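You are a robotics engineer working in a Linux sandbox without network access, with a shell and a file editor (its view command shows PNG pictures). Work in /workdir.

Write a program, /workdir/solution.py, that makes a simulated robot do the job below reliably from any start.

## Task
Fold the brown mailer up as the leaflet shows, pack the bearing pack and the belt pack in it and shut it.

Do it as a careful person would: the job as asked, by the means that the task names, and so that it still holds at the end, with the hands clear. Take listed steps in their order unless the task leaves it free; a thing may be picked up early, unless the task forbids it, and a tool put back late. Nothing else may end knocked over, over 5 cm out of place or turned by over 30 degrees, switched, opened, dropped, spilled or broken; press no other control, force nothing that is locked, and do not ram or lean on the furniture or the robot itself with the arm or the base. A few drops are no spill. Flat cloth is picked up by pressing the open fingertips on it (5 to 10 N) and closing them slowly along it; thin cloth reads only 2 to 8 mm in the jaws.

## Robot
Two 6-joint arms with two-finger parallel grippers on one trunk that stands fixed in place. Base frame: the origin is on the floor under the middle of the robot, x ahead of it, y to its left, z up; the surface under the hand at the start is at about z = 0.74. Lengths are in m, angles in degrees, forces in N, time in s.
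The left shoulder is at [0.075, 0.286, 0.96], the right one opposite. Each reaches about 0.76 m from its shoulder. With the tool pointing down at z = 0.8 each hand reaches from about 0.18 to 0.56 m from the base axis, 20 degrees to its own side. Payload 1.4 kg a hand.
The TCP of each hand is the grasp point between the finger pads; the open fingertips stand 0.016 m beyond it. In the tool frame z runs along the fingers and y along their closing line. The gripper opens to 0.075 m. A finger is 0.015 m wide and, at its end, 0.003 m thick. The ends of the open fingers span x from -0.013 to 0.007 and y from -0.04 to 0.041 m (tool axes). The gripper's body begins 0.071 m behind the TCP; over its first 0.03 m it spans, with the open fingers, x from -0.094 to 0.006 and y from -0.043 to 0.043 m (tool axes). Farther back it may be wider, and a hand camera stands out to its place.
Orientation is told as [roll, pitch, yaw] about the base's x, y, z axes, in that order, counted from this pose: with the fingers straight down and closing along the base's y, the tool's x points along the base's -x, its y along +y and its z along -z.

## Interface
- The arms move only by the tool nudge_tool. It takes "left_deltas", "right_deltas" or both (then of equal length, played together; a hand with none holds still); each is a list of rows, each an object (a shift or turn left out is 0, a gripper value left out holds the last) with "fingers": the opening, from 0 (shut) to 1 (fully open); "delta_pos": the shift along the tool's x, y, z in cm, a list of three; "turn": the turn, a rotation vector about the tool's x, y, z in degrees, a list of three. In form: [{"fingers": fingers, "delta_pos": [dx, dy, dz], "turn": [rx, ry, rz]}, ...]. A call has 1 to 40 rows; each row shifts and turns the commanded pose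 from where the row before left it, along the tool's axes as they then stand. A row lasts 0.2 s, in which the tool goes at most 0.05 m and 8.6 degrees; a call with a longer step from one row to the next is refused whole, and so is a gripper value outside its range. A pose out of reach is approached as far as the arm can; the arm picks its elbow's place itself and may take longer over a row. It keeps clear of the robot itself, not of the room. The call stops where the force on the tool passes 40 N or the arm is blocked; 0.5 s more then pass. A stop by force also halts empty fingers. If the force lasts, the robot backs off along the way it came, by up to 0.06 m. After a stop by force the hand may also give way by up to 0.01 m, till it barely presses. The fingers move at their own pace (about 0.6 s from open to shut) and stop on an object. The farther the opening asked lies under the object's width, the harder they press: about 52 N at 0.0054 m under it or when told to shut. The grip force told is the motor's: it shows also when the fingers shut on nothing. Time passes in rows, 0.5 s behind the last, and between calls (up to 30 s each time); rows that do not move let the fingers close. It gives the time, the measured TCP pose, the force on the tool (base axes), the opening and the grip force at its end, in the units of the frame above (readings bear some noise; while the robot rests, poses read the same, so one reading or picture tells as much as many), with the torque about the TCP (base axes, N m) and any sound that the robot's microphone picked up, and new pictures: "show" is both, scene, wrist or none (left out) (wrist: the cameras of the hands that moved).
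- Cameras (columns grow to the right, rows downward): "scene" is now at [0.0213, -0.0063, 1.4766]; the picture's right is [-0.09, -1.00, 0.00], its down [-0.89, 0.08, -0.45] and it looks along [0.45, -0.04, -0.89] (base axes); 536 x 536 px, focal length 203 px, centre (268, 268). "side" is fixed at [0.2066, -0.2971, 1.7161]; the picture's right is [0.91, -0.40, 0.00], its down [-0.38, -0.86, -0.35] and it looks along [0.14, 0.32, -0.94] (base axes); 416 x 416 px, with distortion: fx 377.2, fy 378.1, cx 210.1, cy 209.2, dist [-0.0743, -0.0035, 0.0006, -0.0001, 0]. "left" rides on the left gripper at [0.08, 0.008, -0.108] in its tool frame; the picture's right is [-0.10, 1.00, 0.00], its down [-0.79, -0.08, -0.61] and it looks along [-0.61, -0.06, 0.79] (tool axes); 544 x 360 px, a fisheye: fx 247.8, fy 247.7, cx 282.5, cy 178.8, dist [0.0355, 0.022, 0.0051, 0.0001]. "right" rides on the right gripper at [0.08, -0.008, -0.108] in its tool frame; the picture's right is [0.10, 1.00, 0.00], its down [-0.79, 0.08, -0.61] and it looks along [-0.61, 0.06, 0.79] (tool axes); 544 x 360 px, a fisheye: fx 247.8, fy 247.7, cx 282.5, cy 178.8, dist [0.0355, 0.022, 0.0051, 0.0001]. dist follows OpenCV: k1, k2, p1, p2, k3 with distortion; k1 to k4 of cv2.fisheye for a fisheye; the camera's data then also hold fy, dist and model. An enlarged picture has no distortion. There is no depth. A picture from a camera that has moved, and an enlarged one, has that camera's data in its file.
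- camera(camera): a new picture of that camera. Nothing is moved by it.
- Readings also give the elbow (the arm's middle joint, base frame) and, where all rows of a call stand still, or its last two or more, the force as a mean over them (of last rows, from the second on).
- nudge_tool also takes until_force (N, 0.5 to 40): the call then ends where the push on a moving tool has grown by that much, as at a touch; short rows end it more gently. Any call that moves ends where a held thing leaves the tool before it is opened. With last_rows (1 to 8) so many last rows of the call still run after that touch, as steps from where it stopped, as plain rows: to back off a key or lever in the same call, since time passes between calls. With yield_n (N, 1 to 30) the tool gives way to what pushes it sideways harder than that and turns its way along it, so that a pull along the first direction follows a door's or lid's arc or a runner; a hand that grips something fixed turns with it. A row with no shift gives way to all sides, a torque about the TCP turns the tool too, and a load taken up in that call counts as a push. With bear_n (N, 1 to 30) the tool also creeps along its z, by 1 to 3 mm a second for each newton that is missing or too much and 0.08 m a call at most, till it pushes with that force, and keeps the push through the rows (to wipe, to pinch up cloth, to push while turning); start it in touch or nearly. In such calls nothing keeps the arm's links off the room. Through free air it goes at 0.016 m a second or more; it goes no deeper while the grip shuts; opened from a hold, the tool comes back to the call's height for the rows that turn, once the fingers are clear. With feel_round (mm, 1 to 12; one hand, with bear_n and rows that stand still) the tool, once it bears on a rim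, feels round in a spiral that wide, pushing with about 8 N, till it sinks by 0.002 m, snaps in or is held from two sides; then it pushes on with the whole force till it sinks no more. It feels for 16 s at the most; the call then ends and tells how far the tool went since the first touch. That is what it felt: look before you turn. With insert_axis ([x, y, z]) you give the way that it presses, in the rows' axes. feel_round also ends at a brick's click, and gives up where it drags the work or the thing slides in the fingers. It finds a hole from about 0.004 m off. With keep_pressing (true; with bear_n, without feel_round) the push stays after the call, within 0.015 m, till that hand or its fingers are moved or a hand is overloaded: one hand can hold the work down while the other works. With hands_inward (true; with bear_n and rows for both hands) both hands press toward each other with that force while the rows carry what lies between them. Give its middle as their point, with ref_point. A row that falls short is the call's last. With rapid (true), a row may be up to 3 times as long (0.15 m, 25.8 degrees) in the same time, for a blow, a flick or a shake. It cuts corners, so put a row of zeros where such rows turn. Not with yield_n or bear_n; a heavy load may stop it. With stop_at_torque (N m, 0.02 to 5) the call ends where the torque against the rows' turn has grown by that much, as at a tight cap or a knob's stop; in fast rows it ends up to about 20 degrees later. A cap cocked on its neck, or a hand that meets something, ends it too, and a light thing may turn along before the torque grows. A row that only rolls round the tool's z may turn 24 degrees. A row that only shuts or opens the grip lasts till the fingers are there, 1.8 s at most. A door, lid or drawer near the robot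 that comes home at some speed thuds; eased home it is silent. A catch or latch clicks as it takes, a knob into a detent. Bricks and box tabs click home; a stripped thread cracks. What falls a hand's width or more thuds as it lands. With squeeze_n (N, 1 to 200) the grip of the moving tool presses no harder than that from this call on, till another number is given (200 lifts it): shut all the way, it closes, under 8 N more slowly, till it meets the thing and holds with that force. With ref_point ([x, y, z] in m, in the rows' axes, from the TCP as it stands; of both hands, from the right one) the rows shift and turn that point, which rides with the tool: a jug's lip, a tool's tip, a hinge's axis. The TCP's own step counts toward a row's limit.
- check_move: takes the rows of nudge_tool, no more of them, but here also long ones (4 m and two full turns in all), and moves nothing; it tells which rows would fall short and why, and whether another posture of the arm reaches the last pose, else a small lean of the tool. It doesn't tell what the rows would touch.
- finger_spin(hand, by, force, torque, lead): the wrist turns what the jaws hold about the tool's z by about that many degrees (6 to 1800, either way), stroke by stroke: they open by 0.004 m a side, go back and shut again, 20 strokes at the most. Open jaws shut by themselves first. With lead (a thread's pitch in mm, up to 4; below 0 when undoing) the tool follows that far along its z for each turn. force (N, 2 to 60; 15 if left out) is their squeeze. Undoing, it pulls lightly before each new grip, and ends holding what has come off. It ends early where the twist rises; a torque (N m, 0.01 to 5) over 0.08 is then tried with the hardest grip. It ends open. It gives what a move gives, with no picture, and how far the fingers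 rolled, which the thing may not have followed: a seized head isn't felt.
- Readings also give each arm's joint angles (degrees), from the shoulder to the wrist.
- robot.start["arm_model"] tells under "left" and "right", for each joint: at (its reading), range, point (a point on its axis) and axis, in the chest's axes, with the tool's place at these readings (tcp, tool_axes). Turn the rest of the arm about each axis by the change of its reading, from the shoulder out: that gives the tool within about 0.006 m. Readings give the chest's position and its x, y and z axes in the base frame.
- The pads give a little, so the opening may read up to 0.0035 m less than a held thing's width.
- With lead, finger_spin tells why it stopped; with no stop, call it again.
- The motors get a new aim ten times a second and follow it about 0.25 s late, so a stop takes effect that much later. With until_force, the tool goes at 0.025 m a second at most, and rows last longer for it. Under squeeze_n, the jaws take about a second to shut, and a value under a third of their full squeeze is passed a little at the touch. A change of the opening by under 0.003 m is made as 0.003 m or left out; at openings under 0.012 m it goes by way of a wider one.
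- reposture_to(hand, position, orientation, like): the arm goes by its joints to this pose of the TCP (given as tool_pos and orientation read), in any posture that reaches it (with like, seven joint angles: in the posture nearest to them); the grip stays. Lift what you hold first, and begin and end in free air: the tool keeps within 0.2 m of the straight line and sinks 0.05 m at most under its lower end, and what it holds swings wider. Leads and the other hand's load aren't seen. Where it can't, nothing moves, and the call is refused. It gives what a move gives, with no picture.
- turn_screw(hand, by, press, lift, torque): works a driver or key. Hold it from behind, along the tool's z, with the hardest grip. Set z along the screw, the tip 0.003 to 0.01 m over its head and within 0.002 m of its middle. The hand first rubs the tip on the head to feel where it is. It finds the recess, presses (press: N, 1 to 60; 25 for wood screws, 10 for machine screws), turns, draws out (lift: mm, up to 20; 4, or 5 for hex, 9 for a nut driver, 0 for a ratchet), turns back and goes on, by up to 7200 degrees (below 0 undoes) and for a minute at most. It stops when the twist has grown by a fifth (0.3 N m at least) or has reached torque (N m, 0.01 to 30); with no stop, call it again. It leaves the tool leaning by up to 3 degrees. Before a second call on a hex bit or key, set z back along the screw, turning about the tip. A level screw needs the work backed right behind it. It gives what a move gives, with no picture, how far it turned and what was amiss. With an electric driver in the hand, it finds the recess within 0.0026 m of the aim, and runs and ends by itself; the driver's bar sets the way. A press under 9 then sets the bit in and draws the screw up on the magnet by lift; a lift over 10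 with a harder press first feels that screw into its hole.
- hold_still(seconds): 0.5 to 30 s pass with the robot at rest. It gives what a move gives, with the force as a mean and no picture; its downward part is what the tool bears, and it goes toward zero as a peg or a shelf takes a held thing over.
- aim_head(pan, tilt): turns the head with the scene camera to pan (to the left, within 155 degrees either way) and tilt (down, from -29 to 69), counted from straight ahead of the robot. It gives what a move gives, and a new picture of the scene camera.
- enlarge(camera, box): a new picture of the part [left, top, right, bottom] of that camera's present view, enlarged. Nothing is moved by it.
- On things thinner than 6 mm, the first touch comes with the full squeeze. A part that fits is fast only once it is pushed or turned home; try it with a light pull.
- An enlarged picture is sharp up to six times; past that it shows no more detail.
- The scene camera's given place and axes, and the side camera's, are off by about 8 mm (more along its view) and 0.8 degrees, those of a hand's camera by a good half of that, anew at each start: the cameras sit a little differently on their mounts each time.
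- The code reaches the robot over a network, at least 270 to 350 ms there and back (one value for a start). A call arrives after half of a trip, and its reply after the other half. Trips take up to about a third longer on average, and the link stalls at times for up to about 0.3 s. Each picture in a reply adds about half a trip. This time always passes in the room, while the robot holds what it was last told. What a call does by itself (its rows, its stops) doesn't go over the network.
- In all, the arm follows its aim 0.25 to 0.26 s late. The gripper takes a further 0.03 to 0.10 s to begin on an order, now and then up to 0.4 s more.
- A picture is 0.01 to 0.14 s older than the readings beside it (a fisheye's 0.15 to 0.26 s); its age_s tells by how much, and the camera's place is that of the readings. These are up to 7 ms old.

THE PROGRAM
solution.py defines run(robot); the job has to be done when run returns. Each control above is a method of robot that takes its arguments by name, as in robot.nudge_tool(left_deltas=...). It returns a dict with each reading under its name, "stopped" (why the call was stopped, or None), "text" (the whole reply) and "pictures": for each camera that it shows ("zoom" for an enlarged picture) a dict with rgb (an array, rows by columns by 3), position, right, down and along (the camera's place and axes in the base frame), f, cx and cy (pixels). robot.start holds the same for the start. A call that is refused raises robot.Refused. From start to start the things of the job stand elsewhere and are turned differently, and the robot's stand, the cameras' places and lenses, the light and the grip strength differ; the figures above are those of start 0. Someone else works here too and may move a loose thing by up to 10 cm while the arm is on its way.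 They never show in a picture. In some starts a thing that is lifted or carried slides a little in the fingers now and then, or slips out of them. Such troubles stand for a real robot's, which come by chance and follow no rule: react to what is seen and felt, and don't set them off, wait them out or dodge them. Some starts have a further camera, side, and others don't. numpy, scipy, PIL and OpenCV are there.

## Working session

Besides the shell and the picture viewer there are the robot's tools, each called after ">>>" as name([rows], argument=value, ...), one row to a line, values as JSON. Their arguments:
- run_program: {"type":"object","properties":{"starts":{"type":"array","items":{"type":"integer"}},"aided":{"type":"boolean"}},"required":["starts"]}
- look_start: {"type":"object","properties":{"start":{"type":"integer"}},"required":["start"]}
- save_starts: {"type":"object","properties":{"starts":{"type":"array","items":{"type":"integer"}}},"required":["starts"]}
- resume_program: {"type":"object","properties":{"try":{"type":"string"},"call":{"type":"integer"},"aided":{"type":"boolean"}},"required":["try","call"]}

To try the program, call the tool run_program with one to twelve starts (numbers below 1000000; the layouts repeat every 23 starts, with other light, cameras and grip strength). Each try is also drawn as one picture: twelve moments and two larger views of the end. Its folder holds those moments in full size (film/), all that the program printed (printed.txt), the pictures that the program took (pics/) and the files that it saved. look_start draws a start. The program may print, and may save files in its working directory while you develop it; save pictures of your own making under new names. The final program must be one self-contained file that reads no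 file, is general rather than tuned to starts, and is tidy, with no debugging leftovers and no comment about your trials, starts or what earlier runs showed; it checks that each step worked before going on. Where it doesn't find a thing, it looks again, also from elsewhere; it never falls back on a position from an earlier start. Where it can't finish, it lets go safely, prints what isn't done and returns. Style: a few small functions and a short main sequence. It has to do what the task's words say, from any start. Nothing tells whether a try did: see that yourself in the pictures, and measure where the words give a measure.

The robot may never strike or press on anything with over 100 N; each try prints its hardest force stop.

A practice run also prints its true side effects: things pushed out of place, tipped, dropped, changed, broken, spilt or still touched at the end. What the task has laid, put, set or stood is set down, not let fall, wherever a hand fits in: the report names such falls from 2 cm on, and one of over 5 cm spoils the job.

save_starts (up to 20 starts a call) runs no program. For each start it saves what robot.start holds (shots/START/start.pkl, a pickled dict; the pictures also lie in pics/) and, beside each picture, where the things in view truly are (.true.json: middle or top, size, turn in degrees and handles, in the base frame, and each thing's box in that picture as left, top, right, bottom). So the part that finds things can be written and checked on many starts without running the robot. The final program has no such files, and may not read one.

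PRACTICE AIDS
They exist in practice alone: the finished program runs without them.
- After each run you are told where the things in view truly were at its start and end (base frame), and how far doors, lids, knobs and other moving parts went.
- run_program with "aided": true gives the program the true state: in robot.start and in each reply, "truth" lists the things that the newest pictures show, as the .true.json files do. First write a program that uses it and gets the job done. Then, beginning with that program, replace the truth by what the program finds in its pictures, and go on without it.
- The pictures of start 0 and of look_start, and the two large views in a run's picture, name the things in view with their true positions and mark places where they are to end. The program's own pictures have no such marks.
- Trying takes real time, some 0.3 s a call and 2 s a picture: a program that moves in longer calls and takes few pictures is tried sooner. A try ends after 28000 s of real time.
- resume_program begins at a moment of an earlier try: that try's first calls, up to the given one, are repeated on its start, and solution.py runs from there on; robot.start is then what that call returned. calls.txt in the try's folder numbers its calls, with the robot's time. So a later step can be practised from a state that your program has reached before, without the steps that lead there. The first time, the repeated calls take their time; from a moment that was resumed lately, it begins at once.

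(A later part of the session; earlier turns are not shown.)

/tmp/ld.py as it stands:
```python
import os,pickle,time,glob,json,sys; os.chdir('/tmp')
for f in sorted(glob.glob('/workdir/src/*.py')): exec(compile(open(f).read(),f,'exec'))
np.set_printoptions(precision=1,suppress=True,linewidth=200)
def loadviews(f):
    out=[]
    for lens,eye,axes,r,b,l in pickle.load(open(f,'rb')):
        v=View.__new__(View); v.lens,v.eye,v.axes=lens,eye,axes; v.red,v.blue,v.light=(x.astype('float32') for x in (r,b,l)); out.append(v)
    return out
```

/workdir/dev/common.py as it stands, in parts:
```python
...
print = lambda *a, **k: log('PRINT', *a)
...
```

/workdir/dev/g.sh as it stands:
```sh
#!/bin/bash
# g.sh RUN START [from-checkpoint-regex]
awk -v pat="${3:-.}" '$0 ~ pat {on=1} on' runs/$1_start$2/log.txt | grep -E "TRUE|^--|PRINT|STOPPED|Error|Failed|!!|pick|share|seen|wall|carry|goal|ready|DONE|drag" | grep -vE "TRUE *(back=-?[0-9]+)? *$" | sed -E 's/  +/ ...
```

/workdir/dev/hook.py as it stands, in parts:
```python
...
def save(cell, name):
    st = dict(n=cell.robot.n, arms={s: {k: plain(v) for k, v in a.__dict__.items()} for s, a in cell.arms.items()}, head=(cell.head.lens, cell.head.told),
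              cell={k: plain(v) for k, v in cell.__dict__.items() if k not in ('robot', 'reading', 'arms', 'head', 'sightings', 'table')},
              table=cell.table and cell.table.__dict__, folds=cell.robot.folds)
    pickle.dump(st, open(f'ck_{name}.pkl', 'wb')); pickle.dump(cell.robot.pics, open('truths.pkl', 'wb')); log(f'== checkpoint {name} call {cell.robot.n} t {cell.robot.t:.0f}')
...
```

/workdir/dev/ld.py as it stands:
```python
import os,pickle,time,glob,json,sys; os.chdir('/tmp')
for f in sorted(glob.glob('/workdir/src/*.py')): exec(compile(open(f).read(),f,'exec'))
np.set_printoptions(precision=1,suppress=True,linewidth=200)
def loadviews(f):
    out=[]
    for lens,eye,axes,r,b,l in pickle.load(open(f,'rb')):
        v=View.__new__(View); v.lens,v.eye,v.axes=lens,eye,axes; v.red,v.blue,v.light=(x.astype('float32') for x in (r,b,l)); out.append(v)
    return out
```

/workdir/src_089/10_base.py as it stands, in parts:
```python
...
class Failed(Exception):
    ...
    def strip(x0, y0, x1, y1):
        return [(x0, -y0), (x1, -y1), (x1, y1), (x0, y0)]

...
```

```bash
cd /workdir; cat > dev/pic.py <<'E'
"""python3 dev/pic.py RUN c1,c2,..|a-b [cols w] : zoom pictures by call number -> /tmp/a.png"""
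import sys,glob,os,numpy as np
from PIL import Image,ImageDraw
def bycall(run,kind='zoom'):
    d=glob.glob(f'/workdir/runs/{run}*')[0]
    calls=[int(l.split()[0].strip(':')) for l in open(d+'/calls.txt') if 'enlarge' in l]; pics=sorted(glob.glob(d+'/pics/*_zoom.png'))
    return dict(zip(calls[-len(pics):],pics))
if __name__=='__main__':
    items=[]; args=sys.argv[1:]
    while args and not (args[0].isdigit() and len(args[0])==1):
        m=bycall(args[0])
        for part in args[1].split(','):
            a,_,b=part.partition('-'); items+=[(f'{args[0][-2:]}:{n}',f) for n,f in m.items() if int(a)<=n<=int(b or a)]
        args=args[2:]
    cols=int(args[0]) if args else 3; w=int(args[1]) if len(args)>1 else 480
    W=Image.new('RGB',(cols*w,w*-(-len(items)//cols)))
    for k,(n,f) in enumerate(items):
        i=Image.open(f).convert('RGB'); i=i.resize((w,int(i.height*w/i.width)),Image.LANCZOS)
        a=np.array(i)/255.; i=Image.fromarray((np.clip(a*1.25,0,1)**0.75*255).astype('uint8'))
        ImageDraw.Draw(i).text((3,3),n,fill=(255,255,0)); W.paste(i,((k%cols)*w,k//cols*w))
    W.save('/tmp/a.png'); print([n for n,_ in items])
E
python3 dev/pic.py 089_start26 149,152,165,200,205,218,223,225,238 3 480; sed -n '/checkpoint pre9/,/238. TRUE/p' runs/089_start26/log.txt | cut -c1-130
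```

```text
['26:149', '26:152', '26:165', '26:200', '26:205', '26:218', '26:223', '26:225', '26:238']
== checkpoint pre9_195 call 195 t 546
196 551s l aim [-50. -62.  94.] err [-0.7 -4.7 -4.4] F [-1. -0.  2.] o 47.9 
197 554s l aim [-38. -54.  34.] err [-3.5 -0.7 -1. ] F [-2. -5.  3.] o 2.6 g 56
198 556s l aim [-38. -54.  34.] err [-5.7 -3.8 -4.3] F [-0.  1. 12.] o 2.6 g 55
199 558s r aim [225. -18. 115.] err [ 2.8 -0.5  0.8] F [-2. -7.  0.] o 0.0 
  [200] TRUE [0.389, -0.002, 0.742] 1.0 tilt 0 back=72
  seen [393.4   5.1 742.5] 1.8 lid=-2 back=74 outerR=33 rimR=-2 innerR=4
  push back wall 102
201 562s r aim [165.  84.  66.] err [-2.6 -1.4 -0.2] F [-1. -9.  2.] o 0.0 
202 568s r aim [165.  79.  72.] err [ 1.3 -1.2 -4.5] F [ 2.  9. -2.] o 0.0 
203 571s r aim [225. -18. 115.] err [-1.  -1.4 -3.6] F [ 2.  6. -2.] o 0.0 
204 580s r aim [ 73. -13.  28.] err [-4.5 -2.4  2.9] F [ 4. -6.  3.] o 39.3 
204 580s l aim [-38. -50.  34.] err [-3.1  1.8 -1.9] F [-2. -2. -0.] o 2.4 g 55
  [205] TRUE [0.394, -0.002, 0.742] 1.0 tilt 0 back=66 front=90 backER=88 frontER=89 innerR=84 outerR=88 rimR=55 wingR=27
  !! 206 stopped in row 2 (right hand): the held thing left the tool; the commanded pose is now the measured one ['stopped in row 
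206 582s r aim [ 75. -10.  29.] err [-1.4 -4.4  2.6] F [0. 0. 3.] o 29.8 
207 584s r aim [ 84. -12.  36.] err [-2.8 -1.8 -3. ] F [-6.  3. -3.] o 18.5 g 40
208 586s r aim [84. -8. 22.] err [-2.7 -6.4  7.6] F [-2. -6. 18.] o 16.2 g 47
209 588s r aim [77. -8. 22.] err [-4.7 -0.4  9.8] F [ 6. -7.  8.] o 27.2 g 12
210 590s r aim [ 85. -12.  36.] err [-3.3  0.6 -2. ] F [-7.  4. -4.] o 19.4 g 43
211 592s r aim [85. -8. 22.] err [-2.4 -3.5  6.6] F [ 0. -6. 18.] o 14.5 g 37
212 595s r aim [77. -8. 22.] err [-5.1  1.7  8.8] F [ 7. -6.  8.] o 27.4 g 13
213 596s r aim [ 85. -12.  36.] err [-2.2  1.1 -2.4] F [-6.  4. -3.] o 19.0 g 47
214 599s r aim [85. -8. 22.] err [ 0.6 -4.8  5.4] F [-0. -6. 21.] o 10.0 g 27
215 600s r aim [77. -8. 22.] err [-4.   0.4  9. ] F [ 7. -7.  8.] o 27.5 g 11
216 603s r aim [ 72. -22. 100.] err [ 2.2  1.2 -1.4] F [ 1.  2. -4.] o 36.6 
217 606s r aim [225. -18. 115.] err [ 1.7 -1.  -0.2] F [-3. -5.  1.] o 0.0 
  [218] TRUE [0.396, -0.003, 0.742] 1.0 tilt 1 back=68 lid=1 frontER=87 innerR=72 rimR=30
  seen [401.6   4.2 742.5] 2.0 lid=-13 back=79 outerR=51 rimR=54 innerR=46
  push back wall 102
219 609s r aim [165.  84.  66.] err [-1.9 -2.2  0. ] F [ -1. -10.   1.] o 0.0 
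220 616s r aim [165.  79.  72.] err [-0.5 -1.8 -3. ] F [ 1.  8. -2.] o 0.0 
221 619s r aim [225. -18. 115.] err [-3.  -2.6 -4.4] F [ 1.  6. -1.] o 0.0 
222 625s r aim [ 76. -17.  58.] err [-2.5  3.8  3.5] F [ 3. -2. -4.] o 34.2 
222 625s l aim [-40. -58.  34.] err [-2.2 -0.2 -1.7] F [-5. -2.  2.] o 2.4 g 55
  [223] TRUE [0.392, -0.002, 0.741] 1.0 tilt 0 back=84 backER=90 frontER=90 outerR=90 wingR=23
224 630s r aim [ 75. -13.  27.] err [ 1.9 -5.9 -5.8] F [ 4. -4.  2.] o 31.5 
224 630s l aim [-40. -58.  34.] err [-2.  -0.1 -1.9] F [-1. -0.  1.] o 2.4 g 55
  [225] TRUE [0.392, -0.003, 0.742] 1.0 tilt 0 back=84 innerR=110 outerR=88 rimR=45
226 632s r aim [ 75. -10.  29.] err [ 0.9 -3.  -2.5] F [ 5. -5.  1.] o 28.7 
  !! 227 stopped in row 5 (right hand): the held thing left the tool; the commanded pose is now the measured one ['stopped in row 
227 634s r aim [ 84. -12.  36.] err [ 2.3 -2.5 -5.1] F [ 0.  0. -0.] o 10.4 g 6
228 636s r aim [84. -8. 22.] err [  2.9 -11.  -10. ] F [-3.  0.  6.] o 13.4 
229 639s r aim [77. -8. 22.] err [ 1.1 -2.8 -1.3] F [ 4. -5.  2.] o 25.8 
  !! 230 stopped in row 5 (right hand): the held thing left the tool; the commanded pose is now the measured one ['stopped in row 
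230 641s r aim [ 85. -12.  36.] err [ 4.8 -2.  -5.4] F [0. 1. 0.] o 10.5 g 5
231 643s r aim [85. -8. 22.] err [  3.  -10.9 -11.4] F [-4. -0.  7.] o 10.0 g 3
232 645s r aim [77. -8. 22.] err [ 4.4 -5.7 -5. ] F [ 7. -5. -0.] o 26.4 
233 647s r aim [ 85. -12.  36.] err [ 10.3  -6.3 -10.3] F [-5.  5. -4.] o 8.8 g 17
234 649s r aim [85. -8. 22.] err [  3.7 -12.8  -7.7] F [-1. -5. 16.] o 9.0 g 12
235 651s r aim [77. -8. 22.] err [ 5.3 -6.3 -6.5] F [ 4. -4. -0.] o 26.2 
236 654s r aim [ 72. -22. 100.] err [6.5 2.7 0.1] F [ 1. -0. -4.] o 36.6 
237 657s r aim [225. -18. 115.] err [ 1.3  0.4 -2.2] F [-3. -6. -0.] o 0.0 
  [238] TRUE [0.389, -0.015, 0.747] -1.0 tilt 3 back=82 frontER=87 innerR=73 outerL=3 rimR=32
== checkpoint pre9_242 call 242 t 667
243 673s l aim [-50. -62.  94.] err [-0.6 -0.7  0.3] F [-3. -5.  1.] o 47.4 
244 676s l aim [-38. -54.  34.] err [-5.1 -4.2 -2.3] F [-4. -5.  1.] o 2.4 g 55
245 677s l aim [-38. -54.  34.] err [-7.5 -5.2 -4.9] F [-1. -1. 13.] o 2.4 g 55
246 680s r aim [225. -18. 115.] err [-0.1 -3.  -3. ] F [-3. -4.  1.] o 0.0 
  [247] TRUE [0.385, -0.014, 0.742] 0.0 tilt 0 back=81
  seen [389.7  -7.4 742.5] 0.6 lid=-18 back=95 outerR=51 rimR=52 innerR=54
  push back wall 102
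248 683s r aim [165.  84.  66.] err [ 0.6 -5.4 -3.6] F [-1. -9.  2.] o 0.0 
249 689s r aim [165.  79.  72.] err [ 0.9 -2.5 -1.8] F [ 1.  9. -3.] o 0.0 
250 691s r aim [225. -18. 115.] err [-0.8 -0.9 -1.4] F [ 2.  6. -2.] o 0.0 
251 697s r aim [ 76. -17.  58.] err [-2.   2.3  2.9] F [ 3. -2. -3.] o 33.8 
251 697s l aim [-39. -49.  34.] err [-4.4 -1.2 -2. ] F [-5. -4.  1.] o 2.4 g 55
  [252] TRUE [0.388, -0.013, 0.742] 0.0 tilt 0 back=85 backER=90 frontER=90 outerR=90 wingR=21
253 702s r aim [ 75. -13.  27.] err [-0.2 -3.5 -3.5] F [ 3. -4.  4.] o 30.9 
253 702s l aim [-39. -49.  34.] err [-4.6 -1.  -2.2] F [-2. -3.  0.] o 2.4 g 55
  [254] TRUE [0.388, -0.014, 0.742] 0.0 tilt 0 back=85 backER=89 innerR=108 outerR=88 rimR=44
255 704s r aim [ 75. -10.  29.] err [ 0.6 -3.1 -2.2] F [ 5. -4.  3.] o 31.3 
  !! 256 stopped in row 5 (right hand): the held thing left the tool; the commanded pose is now the measured one ['stopped in row 
256 707s r aim [ 84. -12.  36.] err [ 3.1 -5.  -6. ] F [-0.  1. -0.] o 10.9 g 6
257 709s r aim [84. -8. 22.] err [ 1.7 -5.3 -3.5] F [-3. -1.  9.] o 10.4 
258 711s r aim [77. -8. 22.] err [ 1.8  0.7 -0.1] F [ 4. -4.  3.] o 25.7 
259 713s r aim [ 85. -12.  36.] err [ 7.4 -4.4 -7.3] F [-5.  5. -4.] o 10.5 g 5
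260 715s r aim [85. -8. 22.] err [ 3.8 -9.9 -9. ] F [-2. -1.  8.] o 10.2 g 3
261 717s r aim [77. -8. 22.] err [ 3.4 -3.6 -1.7] F [ 5. -4.  1.] o 26.4 
262 719s r aim [ 85. -12.  36.] err [ 7.2 -2.6 -5.4] F [-6.  5. -4.] o 8.7 g 22
263 721s r aim [85. -8. 22.] err [ 2.8 -8.9  0.5] F [ 0. -4. 20.] o 8.7 g 22
264 723s r aim [77. -8. 22.] err [ 3.8 -4.3 -3.4] F [ 5. -3.  1.] o 25.8 
265 725s r aim [ 72. -22. 100.] err [3.6 1.9 1.3] F [ 1.  2. -4.] o 35.9 
266 728s r aim [225. -18. 115.] err [ 1.1 -1.8 -0.9] F [-4. -5.  0.] o 0.0 
  [267] TRUE [0.382, -0.025, 0.746] -2.0 tilt 2 back=82 lid=-0 frontER=87 innerR=73 outerL=2 rimR=32
  seen [389.  -12.  742.5] -0.0 lid=-25 back=100 outerR=45 rimR=66 innerR=30
  push back wall 102
268 732s r aim [165.  84.  66.] err [-0.8 -4.2 -3.5] F [-0. -8.  1.] o 0.0 
269 737s r aim [165.  79.  72.] err [-0.7 -2.4 -3.9] F [ 1.  8. -3.] o 0.0 
270 740s r aim [225. -18. 115.] err [-4.5 -4.1 -4.4] F [ 2.  6. -2.] o 0.0 
271 745s r aim [ 76. -17.  58.] err [-3.6  7.5  6.3] F [ 3. -0. -4.] o 34.2 
271 745s l aim [-43. -49.  34.] err [-1.7 -4.2 -1.4] F [-4. -5.  2.] o 2.4 g 55
  [272] TRUE [0.384, -0.017, 0.743] 0.0 tilt 1 back=86 backER=90 frontER=90 outerL=1 outerR=90
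273 750s r aim [ 75. -13.  27.] err [ 1.7 -4.3 -4.9] F [ 5. -4.  3.] o 31.6 
273 750s l aim [-43. -49.  34.] err [-4.  -3.  -2.4] F [-1. -3.  2.] o 2.4 g 55
  [274] TRUE [0.384, -0.017, 0.742] -1.0 tilt 0 back=86 front=90 innerR=111 outerR=89 rimR=46
275 753s r aim [ 75. -10.  29.] err [-0.5  0.2  0.4] F [ 5. -4.  2.] o 28.7 
276 754s r aim [ 84. -12.  36.] err [ 1.5 -0.4 -2.7] F [-5.  3.  1.] o 12.4 
277 757s r aim [84. -8. 22.] err [ 0.9 -6.7 -4.5] F [-2.  0.  7.] o 12.4 
278 759s r aim [77. -8. 22.] err [-0.6  0.9  1.9] F [ 5. -4.  2.] o 26.9 
  !! 279 stopped in row 5 (right hand): the held thing left the tool; the commanded pose is now the measured one ['stopped in row 
279 761s r aim [ 85. -12.  36.] err [ 5.2 -2.2 -4.7] F [ 0. -1.  0.] o 10.9 g 4
280 764s r aim [85. -8. 22.] err [  2.8 -11.6  -8.1] F [-1. -2. 12.] o 10.4 g 4
281 766s r aim [77. -8. 22.] err [ 2.9 -2.1 -2.1] F [ 5. -5.  1.] o 26.4 
282 768s r aim [ 85. -12.  36.] err [ 8.7 -3.2 -7.1] F [-5.  6. -4.] o 8.7 g 24
283 770s r aim [85. -8. 22.] err [ 3.5 -8.2 -2.7] F [-1. -2. 17.] o 8.7 g 25
284 772s r aim [77. -8. 22.] err [ 4.4 -3.3 -4.3] F [ 4. -4.  1.] o 25.8 
285 774s r aim [ 72. -22. 100.] err [4.8 5.1 0.4] F [ 2.  1. -4.] o 35.9 
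286 777s r aim [225. -18. 115.] err [ 0.6 -1.   0. ] F [-3. -6.  1.] o 0.0 
  [287] TRUE [0.38, -0.031, 0.747] -2.0 tilt 3 back=83 frontER=87 innerR=74 outerL=3 rimR=32
  seen [387.4 -17.1 742.5] -0.5 lid=-23 back=99 outerR=43 rimR=74 innerR=26
289 784s l aim [-59. -55.  94.] err [-0.2  0.5 -1.1] F [ 1. -2. -4.] o 36.4 
  [291] TRUE [0.381, -0.029, 0.741] -2.0 tilt 0 backER=81 outerL=0 outerR=51
  seen [386.6 -22.4 742.5] -1.1 lid=-1 back=84 outerR=49 rimR=51 innerR=57
PRINT roll a side wall in: the result is not as it should be
-- roll a side wall in roll_side_wall 1 8
== checkpoint pre9_291 call 291 t 787
292 793s l aim [-50. -62.  94.] err [ 0.4  1.5 -1.7] F [-4. -5.  0.] o 47.8 
293 796s l aim [-38. -54.  34.] err [-4.7 -2.8 -1.7] F [-3. -4.  1.] o 2.6 g 55
294 798s l aim [-38. -54.  34.] err [-6.2 -3.9 -3.8] F [-1.  1. 13.] o 2.6 g 55
295 800s r aim [225. -18. 115.] err [ 1.5  1.7 -0.5] F [-3. -3.  1.] o 0.0 
  [296] TRUE [0.379, -0.029, 0.742] -1.0 tilt 0 back=82
  seen [383.7 -21.8 742.5] -0.5 lid=-19 back=96 outerR=51 rimR=55 innerR=48
  push back wall 102
297 804s r aim [165.  84.  66.] err [ 3.  -0.5  0.9] F [-1. -8.  2.] o 0.0 
298 810s r aim [165.  79.  72.] err [ 2.7 -4.5 -6. ] F [ 1.  8. -2.] o 0.0 
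299 812s r aim [225. -18. 115.] err [-1.9 -4.1 -4.3] F [ 1.  5. -1.] o 0.0 
300 818s r aim [ 76. -17.  58.] err [-0.9  4.3  3.1] F [ 3. -2. -4.] o 34.3 
300 818s l aim [-38. -50.  34.] err [-3.2 -0.7 -1.3] F [-7. -5.  2.] o 2.6 g 55
  [301] TRUE [0.38, -0.029, 0.742] -1.0 tilt 0 back=86 backER=90 frontER=90 outerR=90 wingR=20
302 822s r aim [ 75. -13.  27.] err [ 1.4 -4.3 -5.6] F [ 4. -4.  3.] o 30.8 
302 822s l aim [-38. -50.  34.] err [-3.5 -0.4 -1.4] F [-3. -3.  2.] o 2.6 g 55
  [303] TRUE [0.381, -0.03, 0.742] -1.0 tilt 0 back=86 innerR=108 outerR=88 rimR=46
304 825s r aim [ 75. -10.  29.] err [ 1.8 -1.7 -2.5] F [ 3. -4.  1.] o 30.9 
305 827s r aim [ 84. -12.  36.] err [ 5.8 -4.1 -6.8] F [-6.  5. -3.] o 12.2 
306 829s r aim [84. -8. 22.] err [ 5.6 -8.1 -5.9] F [-2. -0.  8.] o 12.1 
307 830s r aim [77. -8. 22.] err [ 3.9 -1.9 -1.7] F [ 6. -4.  2.] o 26.2 
308 832s r aim [ 85. -12.  36.] err [ 7.3 -2.9 -5.5] F [-5.  4. -3.] o 10.0 g 9
  !! 309 stopped in row 1 (right hand): the held thing left the tool; the commanded pose is now the measured one ['stopped in row 
310 836s r aim [85. -8. 22.] err [ 5.1 -8.8 -6.2] F [-3.  0.  9.] o 9.4 g 4
311 838s r aim [77. -8. 22.] err [ 3.7 -2.  -2.6] F [ 6. -3.  3.] o 25.8 
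312 840s r aim [ 85. -12.  36.] err [ 8.4 -3.  -6.2] F [-6.  5. -4.] o 8.7 g 25
313 842s r aim [85. -8. 22.] err [ 6.  -8.7  1. ] F [-2. -5. 20.] o 8.7 g 24
  !! 314 stopped in row 2 (right hand): the force on the tool passed its limit at 40 N (the readings are from after the stop); the
PRINT roll a side wall in: a move was cut short: stopped in row 2 (right hand): the force on the tool passed its limit at 40 N (th
  [319] TRUE [0.37, -0.037, 0.741] -3.0 tilt 0 front=82 backER=81 frontER=87 innerR=74 outerR=52 rimR=32
  seen [375.  -30.5 742.5] -2.8 lid=-1 outerR=51 rimR=53 innerR=54
  goal [391.3 -12.3 742.5] 1 5
  carry
320 860s r aim [ 50. -62.  94.] err [ 2.4 -2.  -3.1] F [-0.  2.  3.] o 47.6 
321 862s r aim [ 38. -54.  34.] err [ 2.2  1.2 -0.1] F [ 2. -3.  1.] o 2.6 g 55
322 864s r aim [ 38. -54.  34.] err [ 1.4 -0.4 -0.5] F [ 1. -4.  2.] o 2.4 g 55
323 868s r aim [ 22. -36.  34.] err [ 1.5 -2.3  0.2] F [ 3. -7.  3.] o 2.4 g 55
324 870s r aim [ 50. -62.  94.] err [-2.9 -0.8 -0.3] F [-2. -0. -4.] o 36.4 
  [326] TRUE [0.381, -0.022, 0.741] 0.0 tilt 0 backER=80 frontER=86 outerR=42
  seen [386.4 -15.1 742.5] 0.6 outerR=39 rimR=64 innerR=44
-- roll a side wall in roll_side_wall 1 9
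== checkpoint pre9_326 call 326 t 874
327 880s l aim [-50. -62.  94.] err [-1.7 -2.3 -1.5] F [0. 1. 4.] o 48.5 
328 882s l aim [-38. -54.  34.] err [-5.6 -1.9 -0.3] F [-2. -4.  1.] o 2.6 g 54
329 884s l aim [-38. -54.  34.] err [-7.  -4.8 -3.6] F [-1. -2. 15.] o 2.6 g 55
330 887s r aim [225. -18. 115.] err [-0.2 -0.6 -2.3] F [-5. -5.  1.] o 0.0 
  [331] TRUE [0.377, -0.022, 0.742] 0.0 tilt 0 back=81 front=90 frontER=87
  seen [381.7 -15.  742.5] 1.0 lid=-16 back=94 outerR=39 rimR=68 innerR=39
  push back wall 102
332 890s r aim [165.  84.  66.] err [ 0.8 -1.7 -4. ] F [-1. -7.  2.] o 0.0 
333 896s r aim [165.  79.  72.] err [ 1.7 -1.8 -6.6] F [ 3.  8. -3.] o 0.0 
334 898s r aim [225. -18. 115.] err [-3.1 -3.7 -3.3] F [ 1.  5. -1.] o 0.0 
335 904s r aim [ 76. -17.  58.] err [-3.6  2.6  3.1] F [ 4. -1. -4.] o 33.7 
335 904s l aim [-38. -49.  34.] err [-5.  -0.9 -1. ] F [-5. -5.  1.] o 2.6 g 55
  [336] TRUE [0.381, -0.02, 0.742] 1.0 tilt 0 back=85 backER=90 frontER=90 outerR=90
337 909s r aim [ 75. -13.  27.] err [-2.3 -2.6 -1.9] F [ 4. -3.  4.] o 31.8 
337 909s l aim [-38. -49.  34.] err [-6.   0.3 -1.3] F [-5. -6.  3.] o 2.6 g 55
  [338] TRUE [0.382, -0.02, 0.741] 1.0 tilt 0 back=85 backER=89 innerR=106 outerR=88 rimR=44
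339 911s r aim [ 75. -10.  29.] err [-1.  -1.9 -0.6] F [ 5. -4.  1.] o 29.1 
340 913s r aim [ 84. -12.  36.] err [ 2.2 -2.3 -5.8] F [-6.  4. -3.] o 10.5 g 7
341 915s r aim [84. -8. 22.] err [ 1.8 -2.9 -3.7] F [-1.  1.  7.] o 13.3 
342 917s r aim [77. -8. 22.] err [-0.5 -0.2  1.2] F [ 5. -4.  2.] o 26.4 
  !! 343 stopped in row 5 (right hand): the held thing left the tool; the commanded pose is now the measured one ['stopped in row 
343 920s r aim [ 85. -12.  36.] err [ 2.7 -0.7 -4.6] F [-1.  1.  0.] o 11.1 g 4
344 922s r aim [85. -8. 22.] err [ 3.4 -8.5 -3.9] F [-2. -1. 13.] o 8.8 g 16
345 924s r aim [77. -8. 22.] err [ 2.  -1.7 -1.5] F [ 5. -5.  1.] o 25.7 
346 925s r aim [ 85. -12.  36.] err [ 6.5 -2.2 -6.1] F [-7.  4. -4.] o 9.0 g 17
347 928s r aim [85. -8. 22.] err [ 3.  -7.9  0.9] F [-2. -4. 19.] o 8.3 g 39
348 930s r aim [77. -8. 22.] err [ 3.7 -2.1 -2. ] F [ 4. -3.  0.] o 26.0 
349 932s r aim [ 72. -22. 100.] err [ 2.5  2.4 -0.3] F [ 1.  1. -4.] o 36.0 
350 935s r aim [225. -18. 115.] err [ 2.9 -0.6  1.2] F [-4. -5.  0.] o 0.0 
  [351] TRUE [0.375, -0.03, 0.744] -1.0 tilt 1 back=83 frontER=87 innerR=74 rimR=32
  seen [381.4 -19.5 742.5] -0.0 lid=-21 back=97 outerR=45 rimR=66 innerR=34
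  push back wall 102
352 939s r aim [165.  84.  66.] err [ 2.7  2.5 -1.2] F [-2. -8.  3.] o 0.0 
353 945s r aim [165.  79.  72.] err [ 1.9 -4.8 -4.6] F [ 2.  8. -1.] o 0.0 
354 947s r aim [225. -18. 115.] err [-1.9 -3.5 -1.4] F [ 1.  6. -1.] o 0.0 
355 953s r aim [ 76. -17.  58.] err [-3.8  5.8  4.6] F [ 3. -1. -4.] o 33.8 
355 953s l aim [-42. -49.  34.] err [-1.8 -0.8 -0.9] F [-4. -4.  1.] o 2.6 g 55
  [356] TRUE [0.381, -0.023, 0.742] 0.0 tilt 0 back=86 backER=90 frontER=90 outerR=90
357 958s r aim [ 75. -13.  27.] err [-2.  -1.8 -1.6] F [ 4. -4.  3.] o 30.9 
357 958s l aim [-42. -49.  34.] err [-3.6  1.1 -1.2] F [-1. -2.  1.] o 2.6 g 55
  [358] TRUE [0.381, -0.024, 0.742] 0.0 tilt 0 back=86 backER=89 innerR=107 outerR=88 rimR=44
359 960s r aim [ 75. -10.  29.] err [-1.4 -0.9  1.1] F [ 5. -5.  1.] o 29.1 
360 962s r aim [ 84. -12.  36.] err [ 0.7 -1.3 -3. ] F [-6.  4. -3.] o 10.4 g 6
361 965s r aim [84. -8. 22.] err [ 0.1 -2.6 -2.8] F [-2. -1.  7.] o 13.4 
362 966s r aim [77. -8. 22.] err [-2.6  3.   2.8] F [ 5. -4.  2.] o 26.4 
363 968s r aim [ 85. -12.  36.] err [ 2.5 -0.6 -4.4] F [-7.  4. -4.] o 10.2 g 6
  !! 364 stopped in row 1 (right hand): the held thing left the tool; the commanded pose is now the measured one ['stopped in row 
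365 972s r aim [85. -8. 22.] err [ 0.3 -5.6 -2.1] F [-2.  1. 11.] o 9.7 g 3
366 974s r aim [77. -8. 22.] err [-1.3  0.   1.4] F [ 5. -3.  1.] o 25.8 
367 976s r aim [ 85. -12.  36.] err [ 4.1 -1.2 -5.2] F [-7.  5. -4.] o 8.7 g 24
368 978s r aim [85. -8. 22.] err [ 1.3 -7.2  2.4] F [-2. -5. 20.] o 8.7 g 23
369 980s r aim [77. -8. 22.] err [-0.5 -3.2 -0.5] F [ 5. -3.  1.] o 25.7 
370 982s r aim [ 72. -22. 100.] err [ 2.3  1.4 -1.1] F [ 3.  0. -4.] o 35.7 
371 985s r aim [225. -18. 115.] err [ 1.8 -0.5  0.1] F [-3. -5.  1.] o 0.0 
  [372] TRUE [0.379, -0.028, 0.742] -1.0 tilt 0 back=83 frontER=87 innerR=74 rimR=32
  seen [384.8 -19.9 742.5] -0.1 lid=-18 back=97 outerR=51 rimR=53 innerR=51
374 993s l aim [-54. -61.  94.] err [-0.7  0.5  0.7] F [ 1. -2. -4.] o 36.6 
  [376] TRUE [0.38, -0.027, 0.741] -1.0 tilt 0 backER=81 outerR=52
  seen [385.3 -20.4 742.5] -0.1 lid=-1 back=85 outerR=51 rimR=49 innerR=60
PRINT roll a side wall in: the result is not as it should be
STOPPED Traceback (most recent call last):
  File "solution.py", line 1878, in full
    persist(cell, JOBS[i:]); save(cell, f'j{i}')
    ~~~~~~~^^^^^^^^^^^^^^^^
  File "solution.py", line 1752, in persist
    raise Failed('it did not work in four attempts')
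<run_path>.Failed: it did not work in four attempts

== checkpoint stop call 376 t 997
  [377] TRUE 
```

View /tmp/a.png

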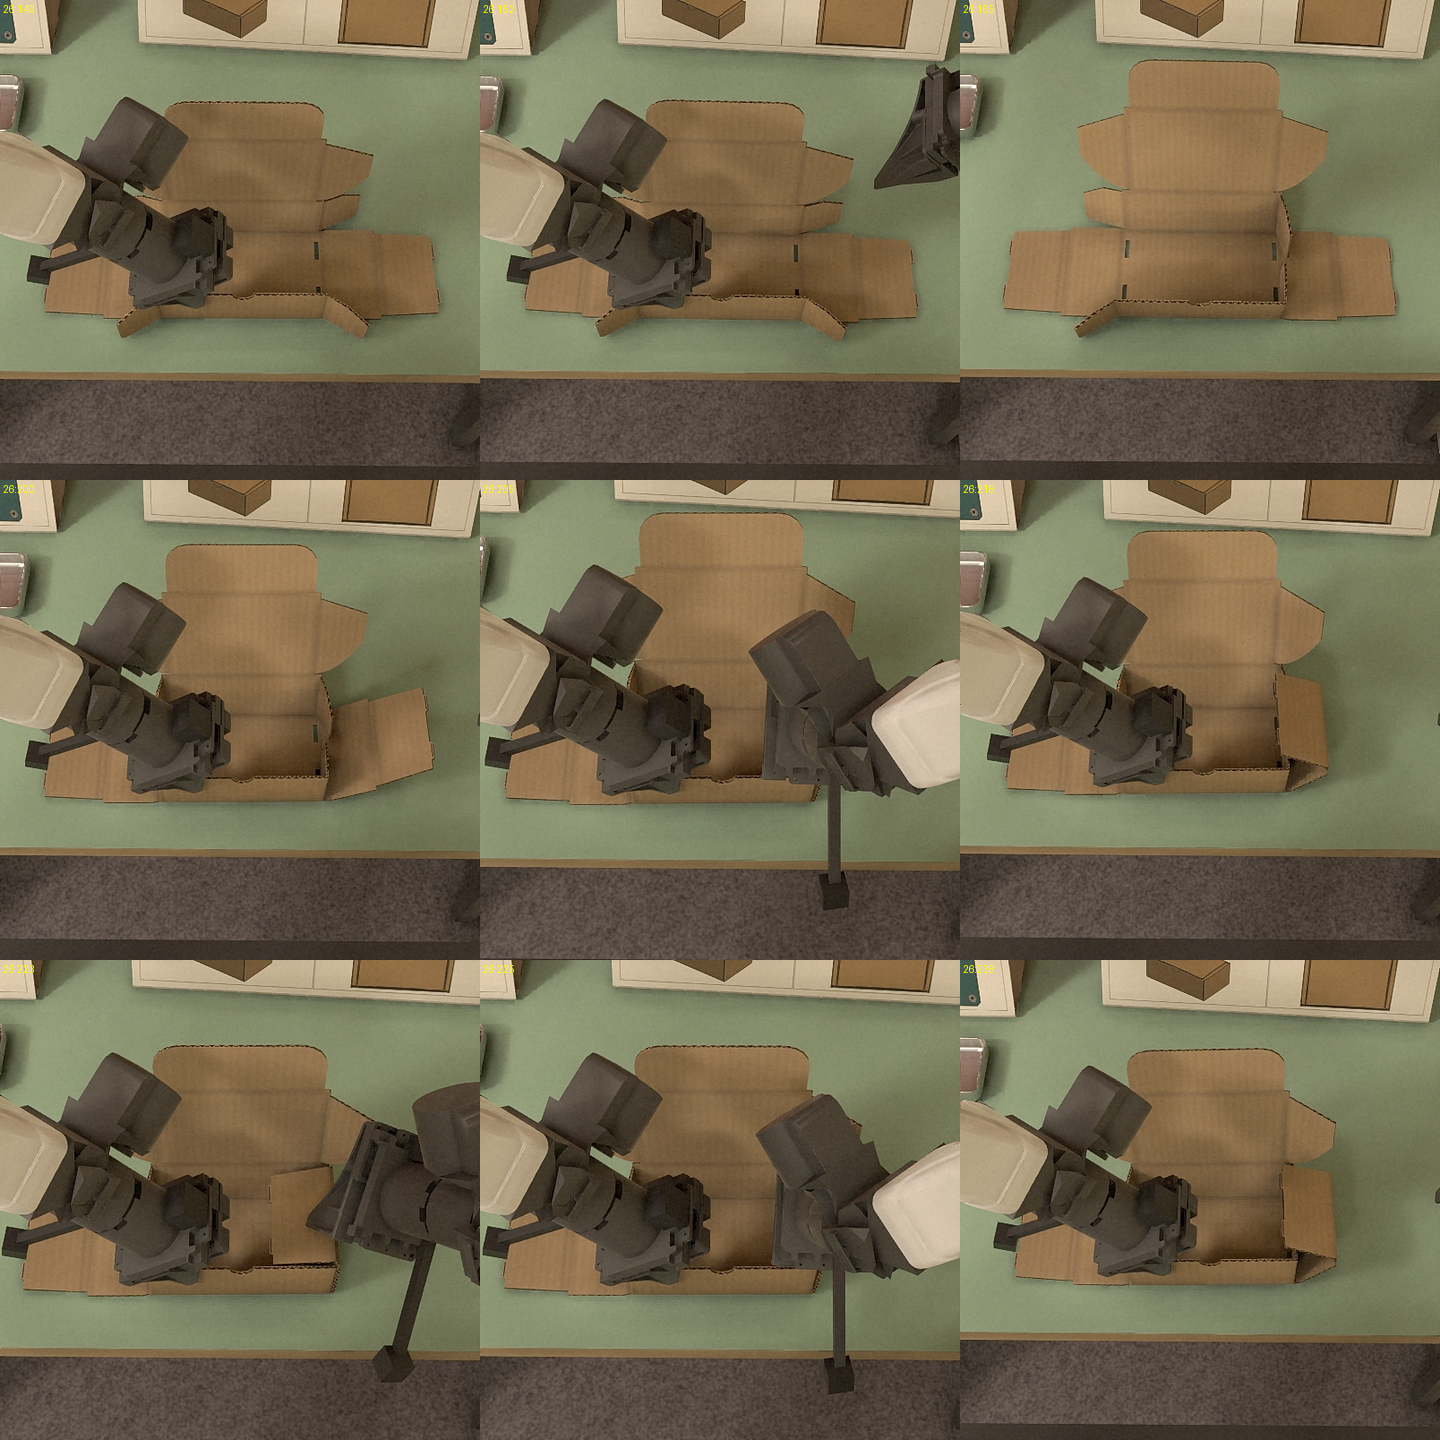

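```bash
cd /workdir; for s in 28 35; do echo == $s; W=120 dev/g.sh 089 $s | grep -v "^ seen\|drag\|!!" | sed -E 's/TRUE \[[^]]*\] -?[0-9.]+ tilt 0//; s/TRUE//' | awk '/belt pack share/{exit} {print}' | paste -sd' ' | sed 's/-- /\n-- /g' | cut -c1-420; done; W=120 dev/g.sh 089 26 | grep -v "^ seen\|drag\|!!" | sed -E 's/TRUE \[[^]]*\] -?[0-9.]+ tilt 0//; s/TRUE//' | awk '/fold two ears/{exit} {print}' | paste -sd' ' | sed 's/-- /\n-- /g' | cut -c1-420; cat dev/clr.py
```

```text
== 28
 [3]  back=-0  ready [369. -35.5 742.1] -63 edge 77 inward 11 end -610 {'belt pack': (array([ 382., -428.]), 0), 'bearing pack': (arra  goal [349.2 -6.7 742.1] -39 3  goal [419.1 -54.7 742.1] -9 3  goal [392.1 -19. 742.1] 1 7  goal [422.8 -74.4 742.1] 1 3  pick bearing pack -1 0 [247.1 196.6]  goal [349.2 -6.7 742.1] -39 3  [45]    [50]  back=-0 
-- crease the lid crease_lid 1 13  [60]  back=0 lid=8 
-- raise the back wall raise_back_wall 1 11  [69]  back=23 lid=12 tuck=1  goal [422.8 -74.4 742.1] -9 4  [74]  back=20  [79]   
-- lift the front wall lift_front_wall -1 16  [84]  [0.432, -0.071, 0.753] -15.0 tilt 12 back=15 lid=22  [86]  [0.432, -0.071, 0.755] -15.0 tilt 15 back=18  [88]  back=22 front=23 lid=12  [90]  back=22 front=41  [92]  back=22 front=43  [94]  back=22 front=30  [98]  back=22 
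-- fold the front wall up fold_front_wall -1 18  [108]  back=21 front=79 frontEL=-22 frontER=-22 
-- fold the back wall up fold_back_wall 1 18  [114]  back=152 front=74 lid=4 backEL=-38 backER=-38  [116]  backEL=-27 backER=-20  goal [389.6 -60.2 742.1] 1 8  carry  [127]  front=79 
-- fold two ears in fold_ears 1 11  [131]  back=82 front=90  push back wall 112  [134]  back=88  [147]  front=80 backER=81 frontER=84 
-- fold two ears in fold_ears -1 10  [151]  back=77 front=91 lid=-1 backEL=-26  [164]  front=80 frontEL=86 
-- lift a side flap lift_side_flap 1 13  [168]  [0.397, -0.056, 0.743] 1.0 tilt 1 back=72 front=88 backEL=79 PRINT lift a side flap: a move was cut short: stopped in row 5 (right hand): the force on the tool passed its limit at 4  [176]  front=73 rimR=1 
-- lift a side flap lift_side_flap 1 11  [180]  [0.397, -0.058, 0.743] 1.0 tilt 1 back=75 front=88  [189]  front=80 innerR=1 outerR=30 
-- roll a side wall in roll_side_wall 1 7  [194]  back=76 front=90  push back wall 102  [199]  back=85 backER=90 frontER=90 innerR=41 outerR=90 rimR=96  [211]  tuck=-0 innerR=98 rimR=81 
-- lift a side flap lift_side_flap -1 12  [215]  [0.391, -0.051, 0.742] 1.0 tilt 1 back=88  [224]  innerL=1 rimL=1 
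-- roll a side wall in roll_side_wall -1 5  [229]  back=88  [231]  back=88 backEL=89 frontEL=89 innerL=42 outerL=88 rimL=94  [243]  rimL=81
== 35
 [3]  back=-0  ready [ 361.6 -109.3 742.8] -15 edge 228 inward -1 end -469 {'belt pack': (array([ 418., -422.]), 42), 'bearing pack':   goal [352.9 -34. 742.8] -41 4  goal [393.4 5.4 742.8] -1 9  goal [432.4 -75.1 742.8] -1 3  pick bearing pack -1 18 [555.3 170.3]  goal [352.9 -34. 742.8] -41 4  [45]    [50]    [55]  back=0  [60]  back=-0 
-- crease the lid crease_lid 1 7  [70]  back=-0 lid=7 PRINT crease the lid: the result is not as it should be 
-- crease the lid crease_lid 1 7  [80]  back=-0 lid=9 
-- raise the back wall raise_back_wall 1 7  [89]  back=22 lid=12 tuck=1 
-- lift the front wall lift_front_wall -1 7  [94]  [0.344, -0.032, 0.756] -38.0 tilt 16 back=16  [96]  [0.345, -0.032, 0.758] -38.0 tilt 17 back=17  [98]  back=17 front=21 lid=11  [100]  back=17 front=45  [102]  back=17 front=46  [104]  back=17 front=31  [108]  back=17 
-- fold the front wall up fold_front_wall -1 8  [118]  back=18 front=80 frontEL=-26 frontER=-26  goal [393.4 5.4 742.8] -1 9  carry  [125]   
-- fold the back wall up fold_back_wall 1 10  [131]  back=152 front=76 lid=2 backEL=-39 backER=-39  [133]  backEL=-29 backER=-22 
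-- fold two ears in fold_ears 1 10  [141]  back=85 front=90  [154]  backER=83 frontER=84 
-- fold two ears in fold_ears -1 7  [158]  back=77 front=91 backEL=-27  [171]  backEL=79 frontEL=86 
-- lift a side flap lift_side_flap 1 9  [175]  back=72  [184]  innerR=1 outerR=33 rimR=1 
-- roll a side wall in roll_side_wall 1 7  [189]  back=73  push back wall 102  [194]  back=87 front=90 backER=89 frontER=89 innerR=39 outerR=88 rimR=98  [209]  innerR=98 outerR=90 rimR=81 
-- lift a side flap lift_side_flap -1 16  [213]  back=88 front=91  [222]  innerL=1 outerL=32 rimL=1 
-- roll a side wall in roll_side_wall -1 7  [227]  back=88  [229]  backEL=89 frontEL=89 innerL=38 outerL=89 rimL=98  [242]  [0.385, -0.009, 0.742] -2.0 tilt 1 back=88 frontEL=87 rimL=54  [244]  frontEL=90 innerL=64 outerL=90  [246]  innerL=85 outerL=88 rimL=69  [258]  innerL=98 outerL=90 rimL=82
 [3]  back=-0  ready [403.7 -72.6 742.5] -35 edge 286 inward 1 end -478 {'belt pack': (array([ 378., -295.]), 99), 'bearing pack': (ar  goal [351.6 -32.9 742.5] -39 4  goal [391. 7.7 742.5] 1 9  goal [430.1 68.3 742.5] 1 3  pick belt pack 1 33 [ 379.3 -294.4]  pick bearing pack -1 0 [467.1 292.4] PRINT make room: the bearing pack is not in the hand  goal [351.6 -32.9 742.5] -39 4  goal [391. 7.7 742.5] 1 9  goal [430
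-- crease the lid crease_lid 1 5  [88]  back=-0 
-- raise the back wall raise_back_wall 1 8  [97]  back=23 lid=12 tuck=1 
-- lift the front wall lift_front_wall -1 7  [102]  [0.338, -0.037, 0.757] -40.0 tilt 17 back=16  [106]  back=18 front=20 lid=11  [108]  back=18 front=44  [112]  back=18 front=30  [116]  back=18 
-- fold the front wall up fold_front_wall -1 8  [126]  back=18 front=81 frontEL=-32 frontER=-32  goal [391. 7.7 742.5] 1 9  carry  [133]   
-- fold the back wall up fold_back_wall -1 10  [139]  back=152 front=78 lid=2 backEL=-37 backER=-37  [141]  backEL=-19 backER=-26
exec(open('/tmp/ld.py').read())
from scipy.spatial import cKDTree, ConvexHull
def hullpts(P,sp=3):
    P=np.array(P,float); out=[]
    for s in ConvexHull(P).simplices:
        a,b,c=P[s]; n=int(max(np.linalg.norm(a-b),np.linalg.norm(a-c),np.linalg.norm(b-c))/sp)+1
        out+=[a+(b-a)*i/n+(c-a)*j/n for i in range(n+1) for j in range(n+1-i)]
    return np.unique(np.round(np.array(out)/2)*2,axis=0)
def boxp(x,y,z): return [(a,b,c) for a in x for b in y for c in z]
LV=[(0,-6,2),(12,-15,3),(27,-28,5),(45,-45,13),(58,-65,20),(68,-94,25),(86,-94,37)]
def lev(d,xs,t): return [(6,0,-d),(xs,0,-d),(6,t*.6,-d),(max(xs/2,-25),t,-d),(xs,min(t,3+max(d-50,0)),-d)]
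FING=np.vstack([hullpts(lev(*a)+lev(*b),2.5) for a,b in zip(LV,LV[1:])])
BODY={'base':hullpts(boxp((-90,6),(-57,57),(-86,-112)),4),'cam':np.vstack([hullpts(boxp((72,104),(-22,14),(-110,-145)),4),hullpts(boxp((6,90),(-8,4),(-118,-128)),4)]),
 'wrist':hullpts([(-44+33*cos(a),33*sin(a),z) for a in range(0,360,45) for z in (-112,-215)],5)}
def parts(way,grip):
    f=np.vstack([FING+(0,grip/2,0),(FING+(0,grip/2,0))*(1,-1,1)])
    P={'tip':f[f[:,2]>-13],'finger':f[(f[:,2]<=-13)&(f[:,2]>-50)],'sail':f[f[:,2]<=-50],**BODY}
    return {k:way.tip+v@way.tool.T for k,v in P.items()}
PP={n:np.c_[(np.argwhere(STENCILS[n][::4,::4])[:,::-1]*4-600)/2.,np.zeros(STENCILS[n][::4,::4].sum())] for n in PANELS}
B0=Box((0,0,0),90)
def nm(k): return k if isinstance(k,str) else k[0].replace(' ear','E')+'RL'[k[1]<0]
def clr(way,folds,side=1,grip=None,other=None,lim=7):
    g=way.grip if grip is None else grip; P=parts(placed(B0,side,way),g or 0); out=[]
    for n,(ax,o) in Box((0,0,0),90,folds).frames().items():
        T=cKDTree(PP[n]@ax.T+o)
        for k,p in P.items():
            d,i=T.query(p,distance_upper_bound=lim+1.5); j=d.argmin()
            if d[j]<lim+1.5: out.append(f'{k}-{nm(n)} {d[j]-1.5:.0f}')
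    for k,p in P.items():
        if k not in('tip','finger') and p[:,2].min()<18: out.append(f'{k}-TABLE {p[:,2].min():.0f}')
    if other is not None:
        Q=np.vstack(list(parts(placed(B0,-side,other),other.grip or 0).values())); d=cKDTree(Q).query(np.vstack(list(P.values())),distance_upper_bound=40)[0].min()
        if d<40: out.append(f'HANDS {d:.0f}')
    return ', '.join(out)
def both(kind,v): return {(kind,1):v,(kind,-1):v}
from scipy.ndimage import distance_transform_edt
DM={n:(distance_transform_edt(~STENCILS[n])/2).astype('float32') for n in PANELS}
def thin(p,sp): return p[np.unique(np.round(p/sp).astype(int),axis=0,return_index=True)[1]]
FT=thin(FING,4); BT=thin(np.vstack(list(BODY.values())),7)
def gap(way,folds,skip=(),grip=None,dmin=0,frames=None):
    """least distance of the right hand (beyond dmin from the tip) to the card and the table"""
    g=(way.grip if grip is None else grip) or 0; f=FT[FT[:,2]<=-dmin]+(0,g/2,0); P=way.tip+np.vstack([f,f*(1,-1,1),BT])@way.tool.T
    best=(P[len(f)*2:,2].min()-12,'table')
    for n,(ax,o) in (frames or Box((0,0,0),90,folds).frames()).items():
        if n in skip: continue
        L=(P-o)@ax; u,v=np.clip(L[:,:2]*2+600.5,0,1199).astype(int).T
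        best=min(best,(float(np.hypot(DM[n][v,u],L[:,2]).min()-1.5),nm(n)))
    return best
ARMS={s:Arm(s) for s in SIDES}
for a in ARMS.values(): a.opening=0
def reach(way,side=1,box=Box((420,0,740),0)): return float(ARMS[side].margin(placed(box,side,way)))
```

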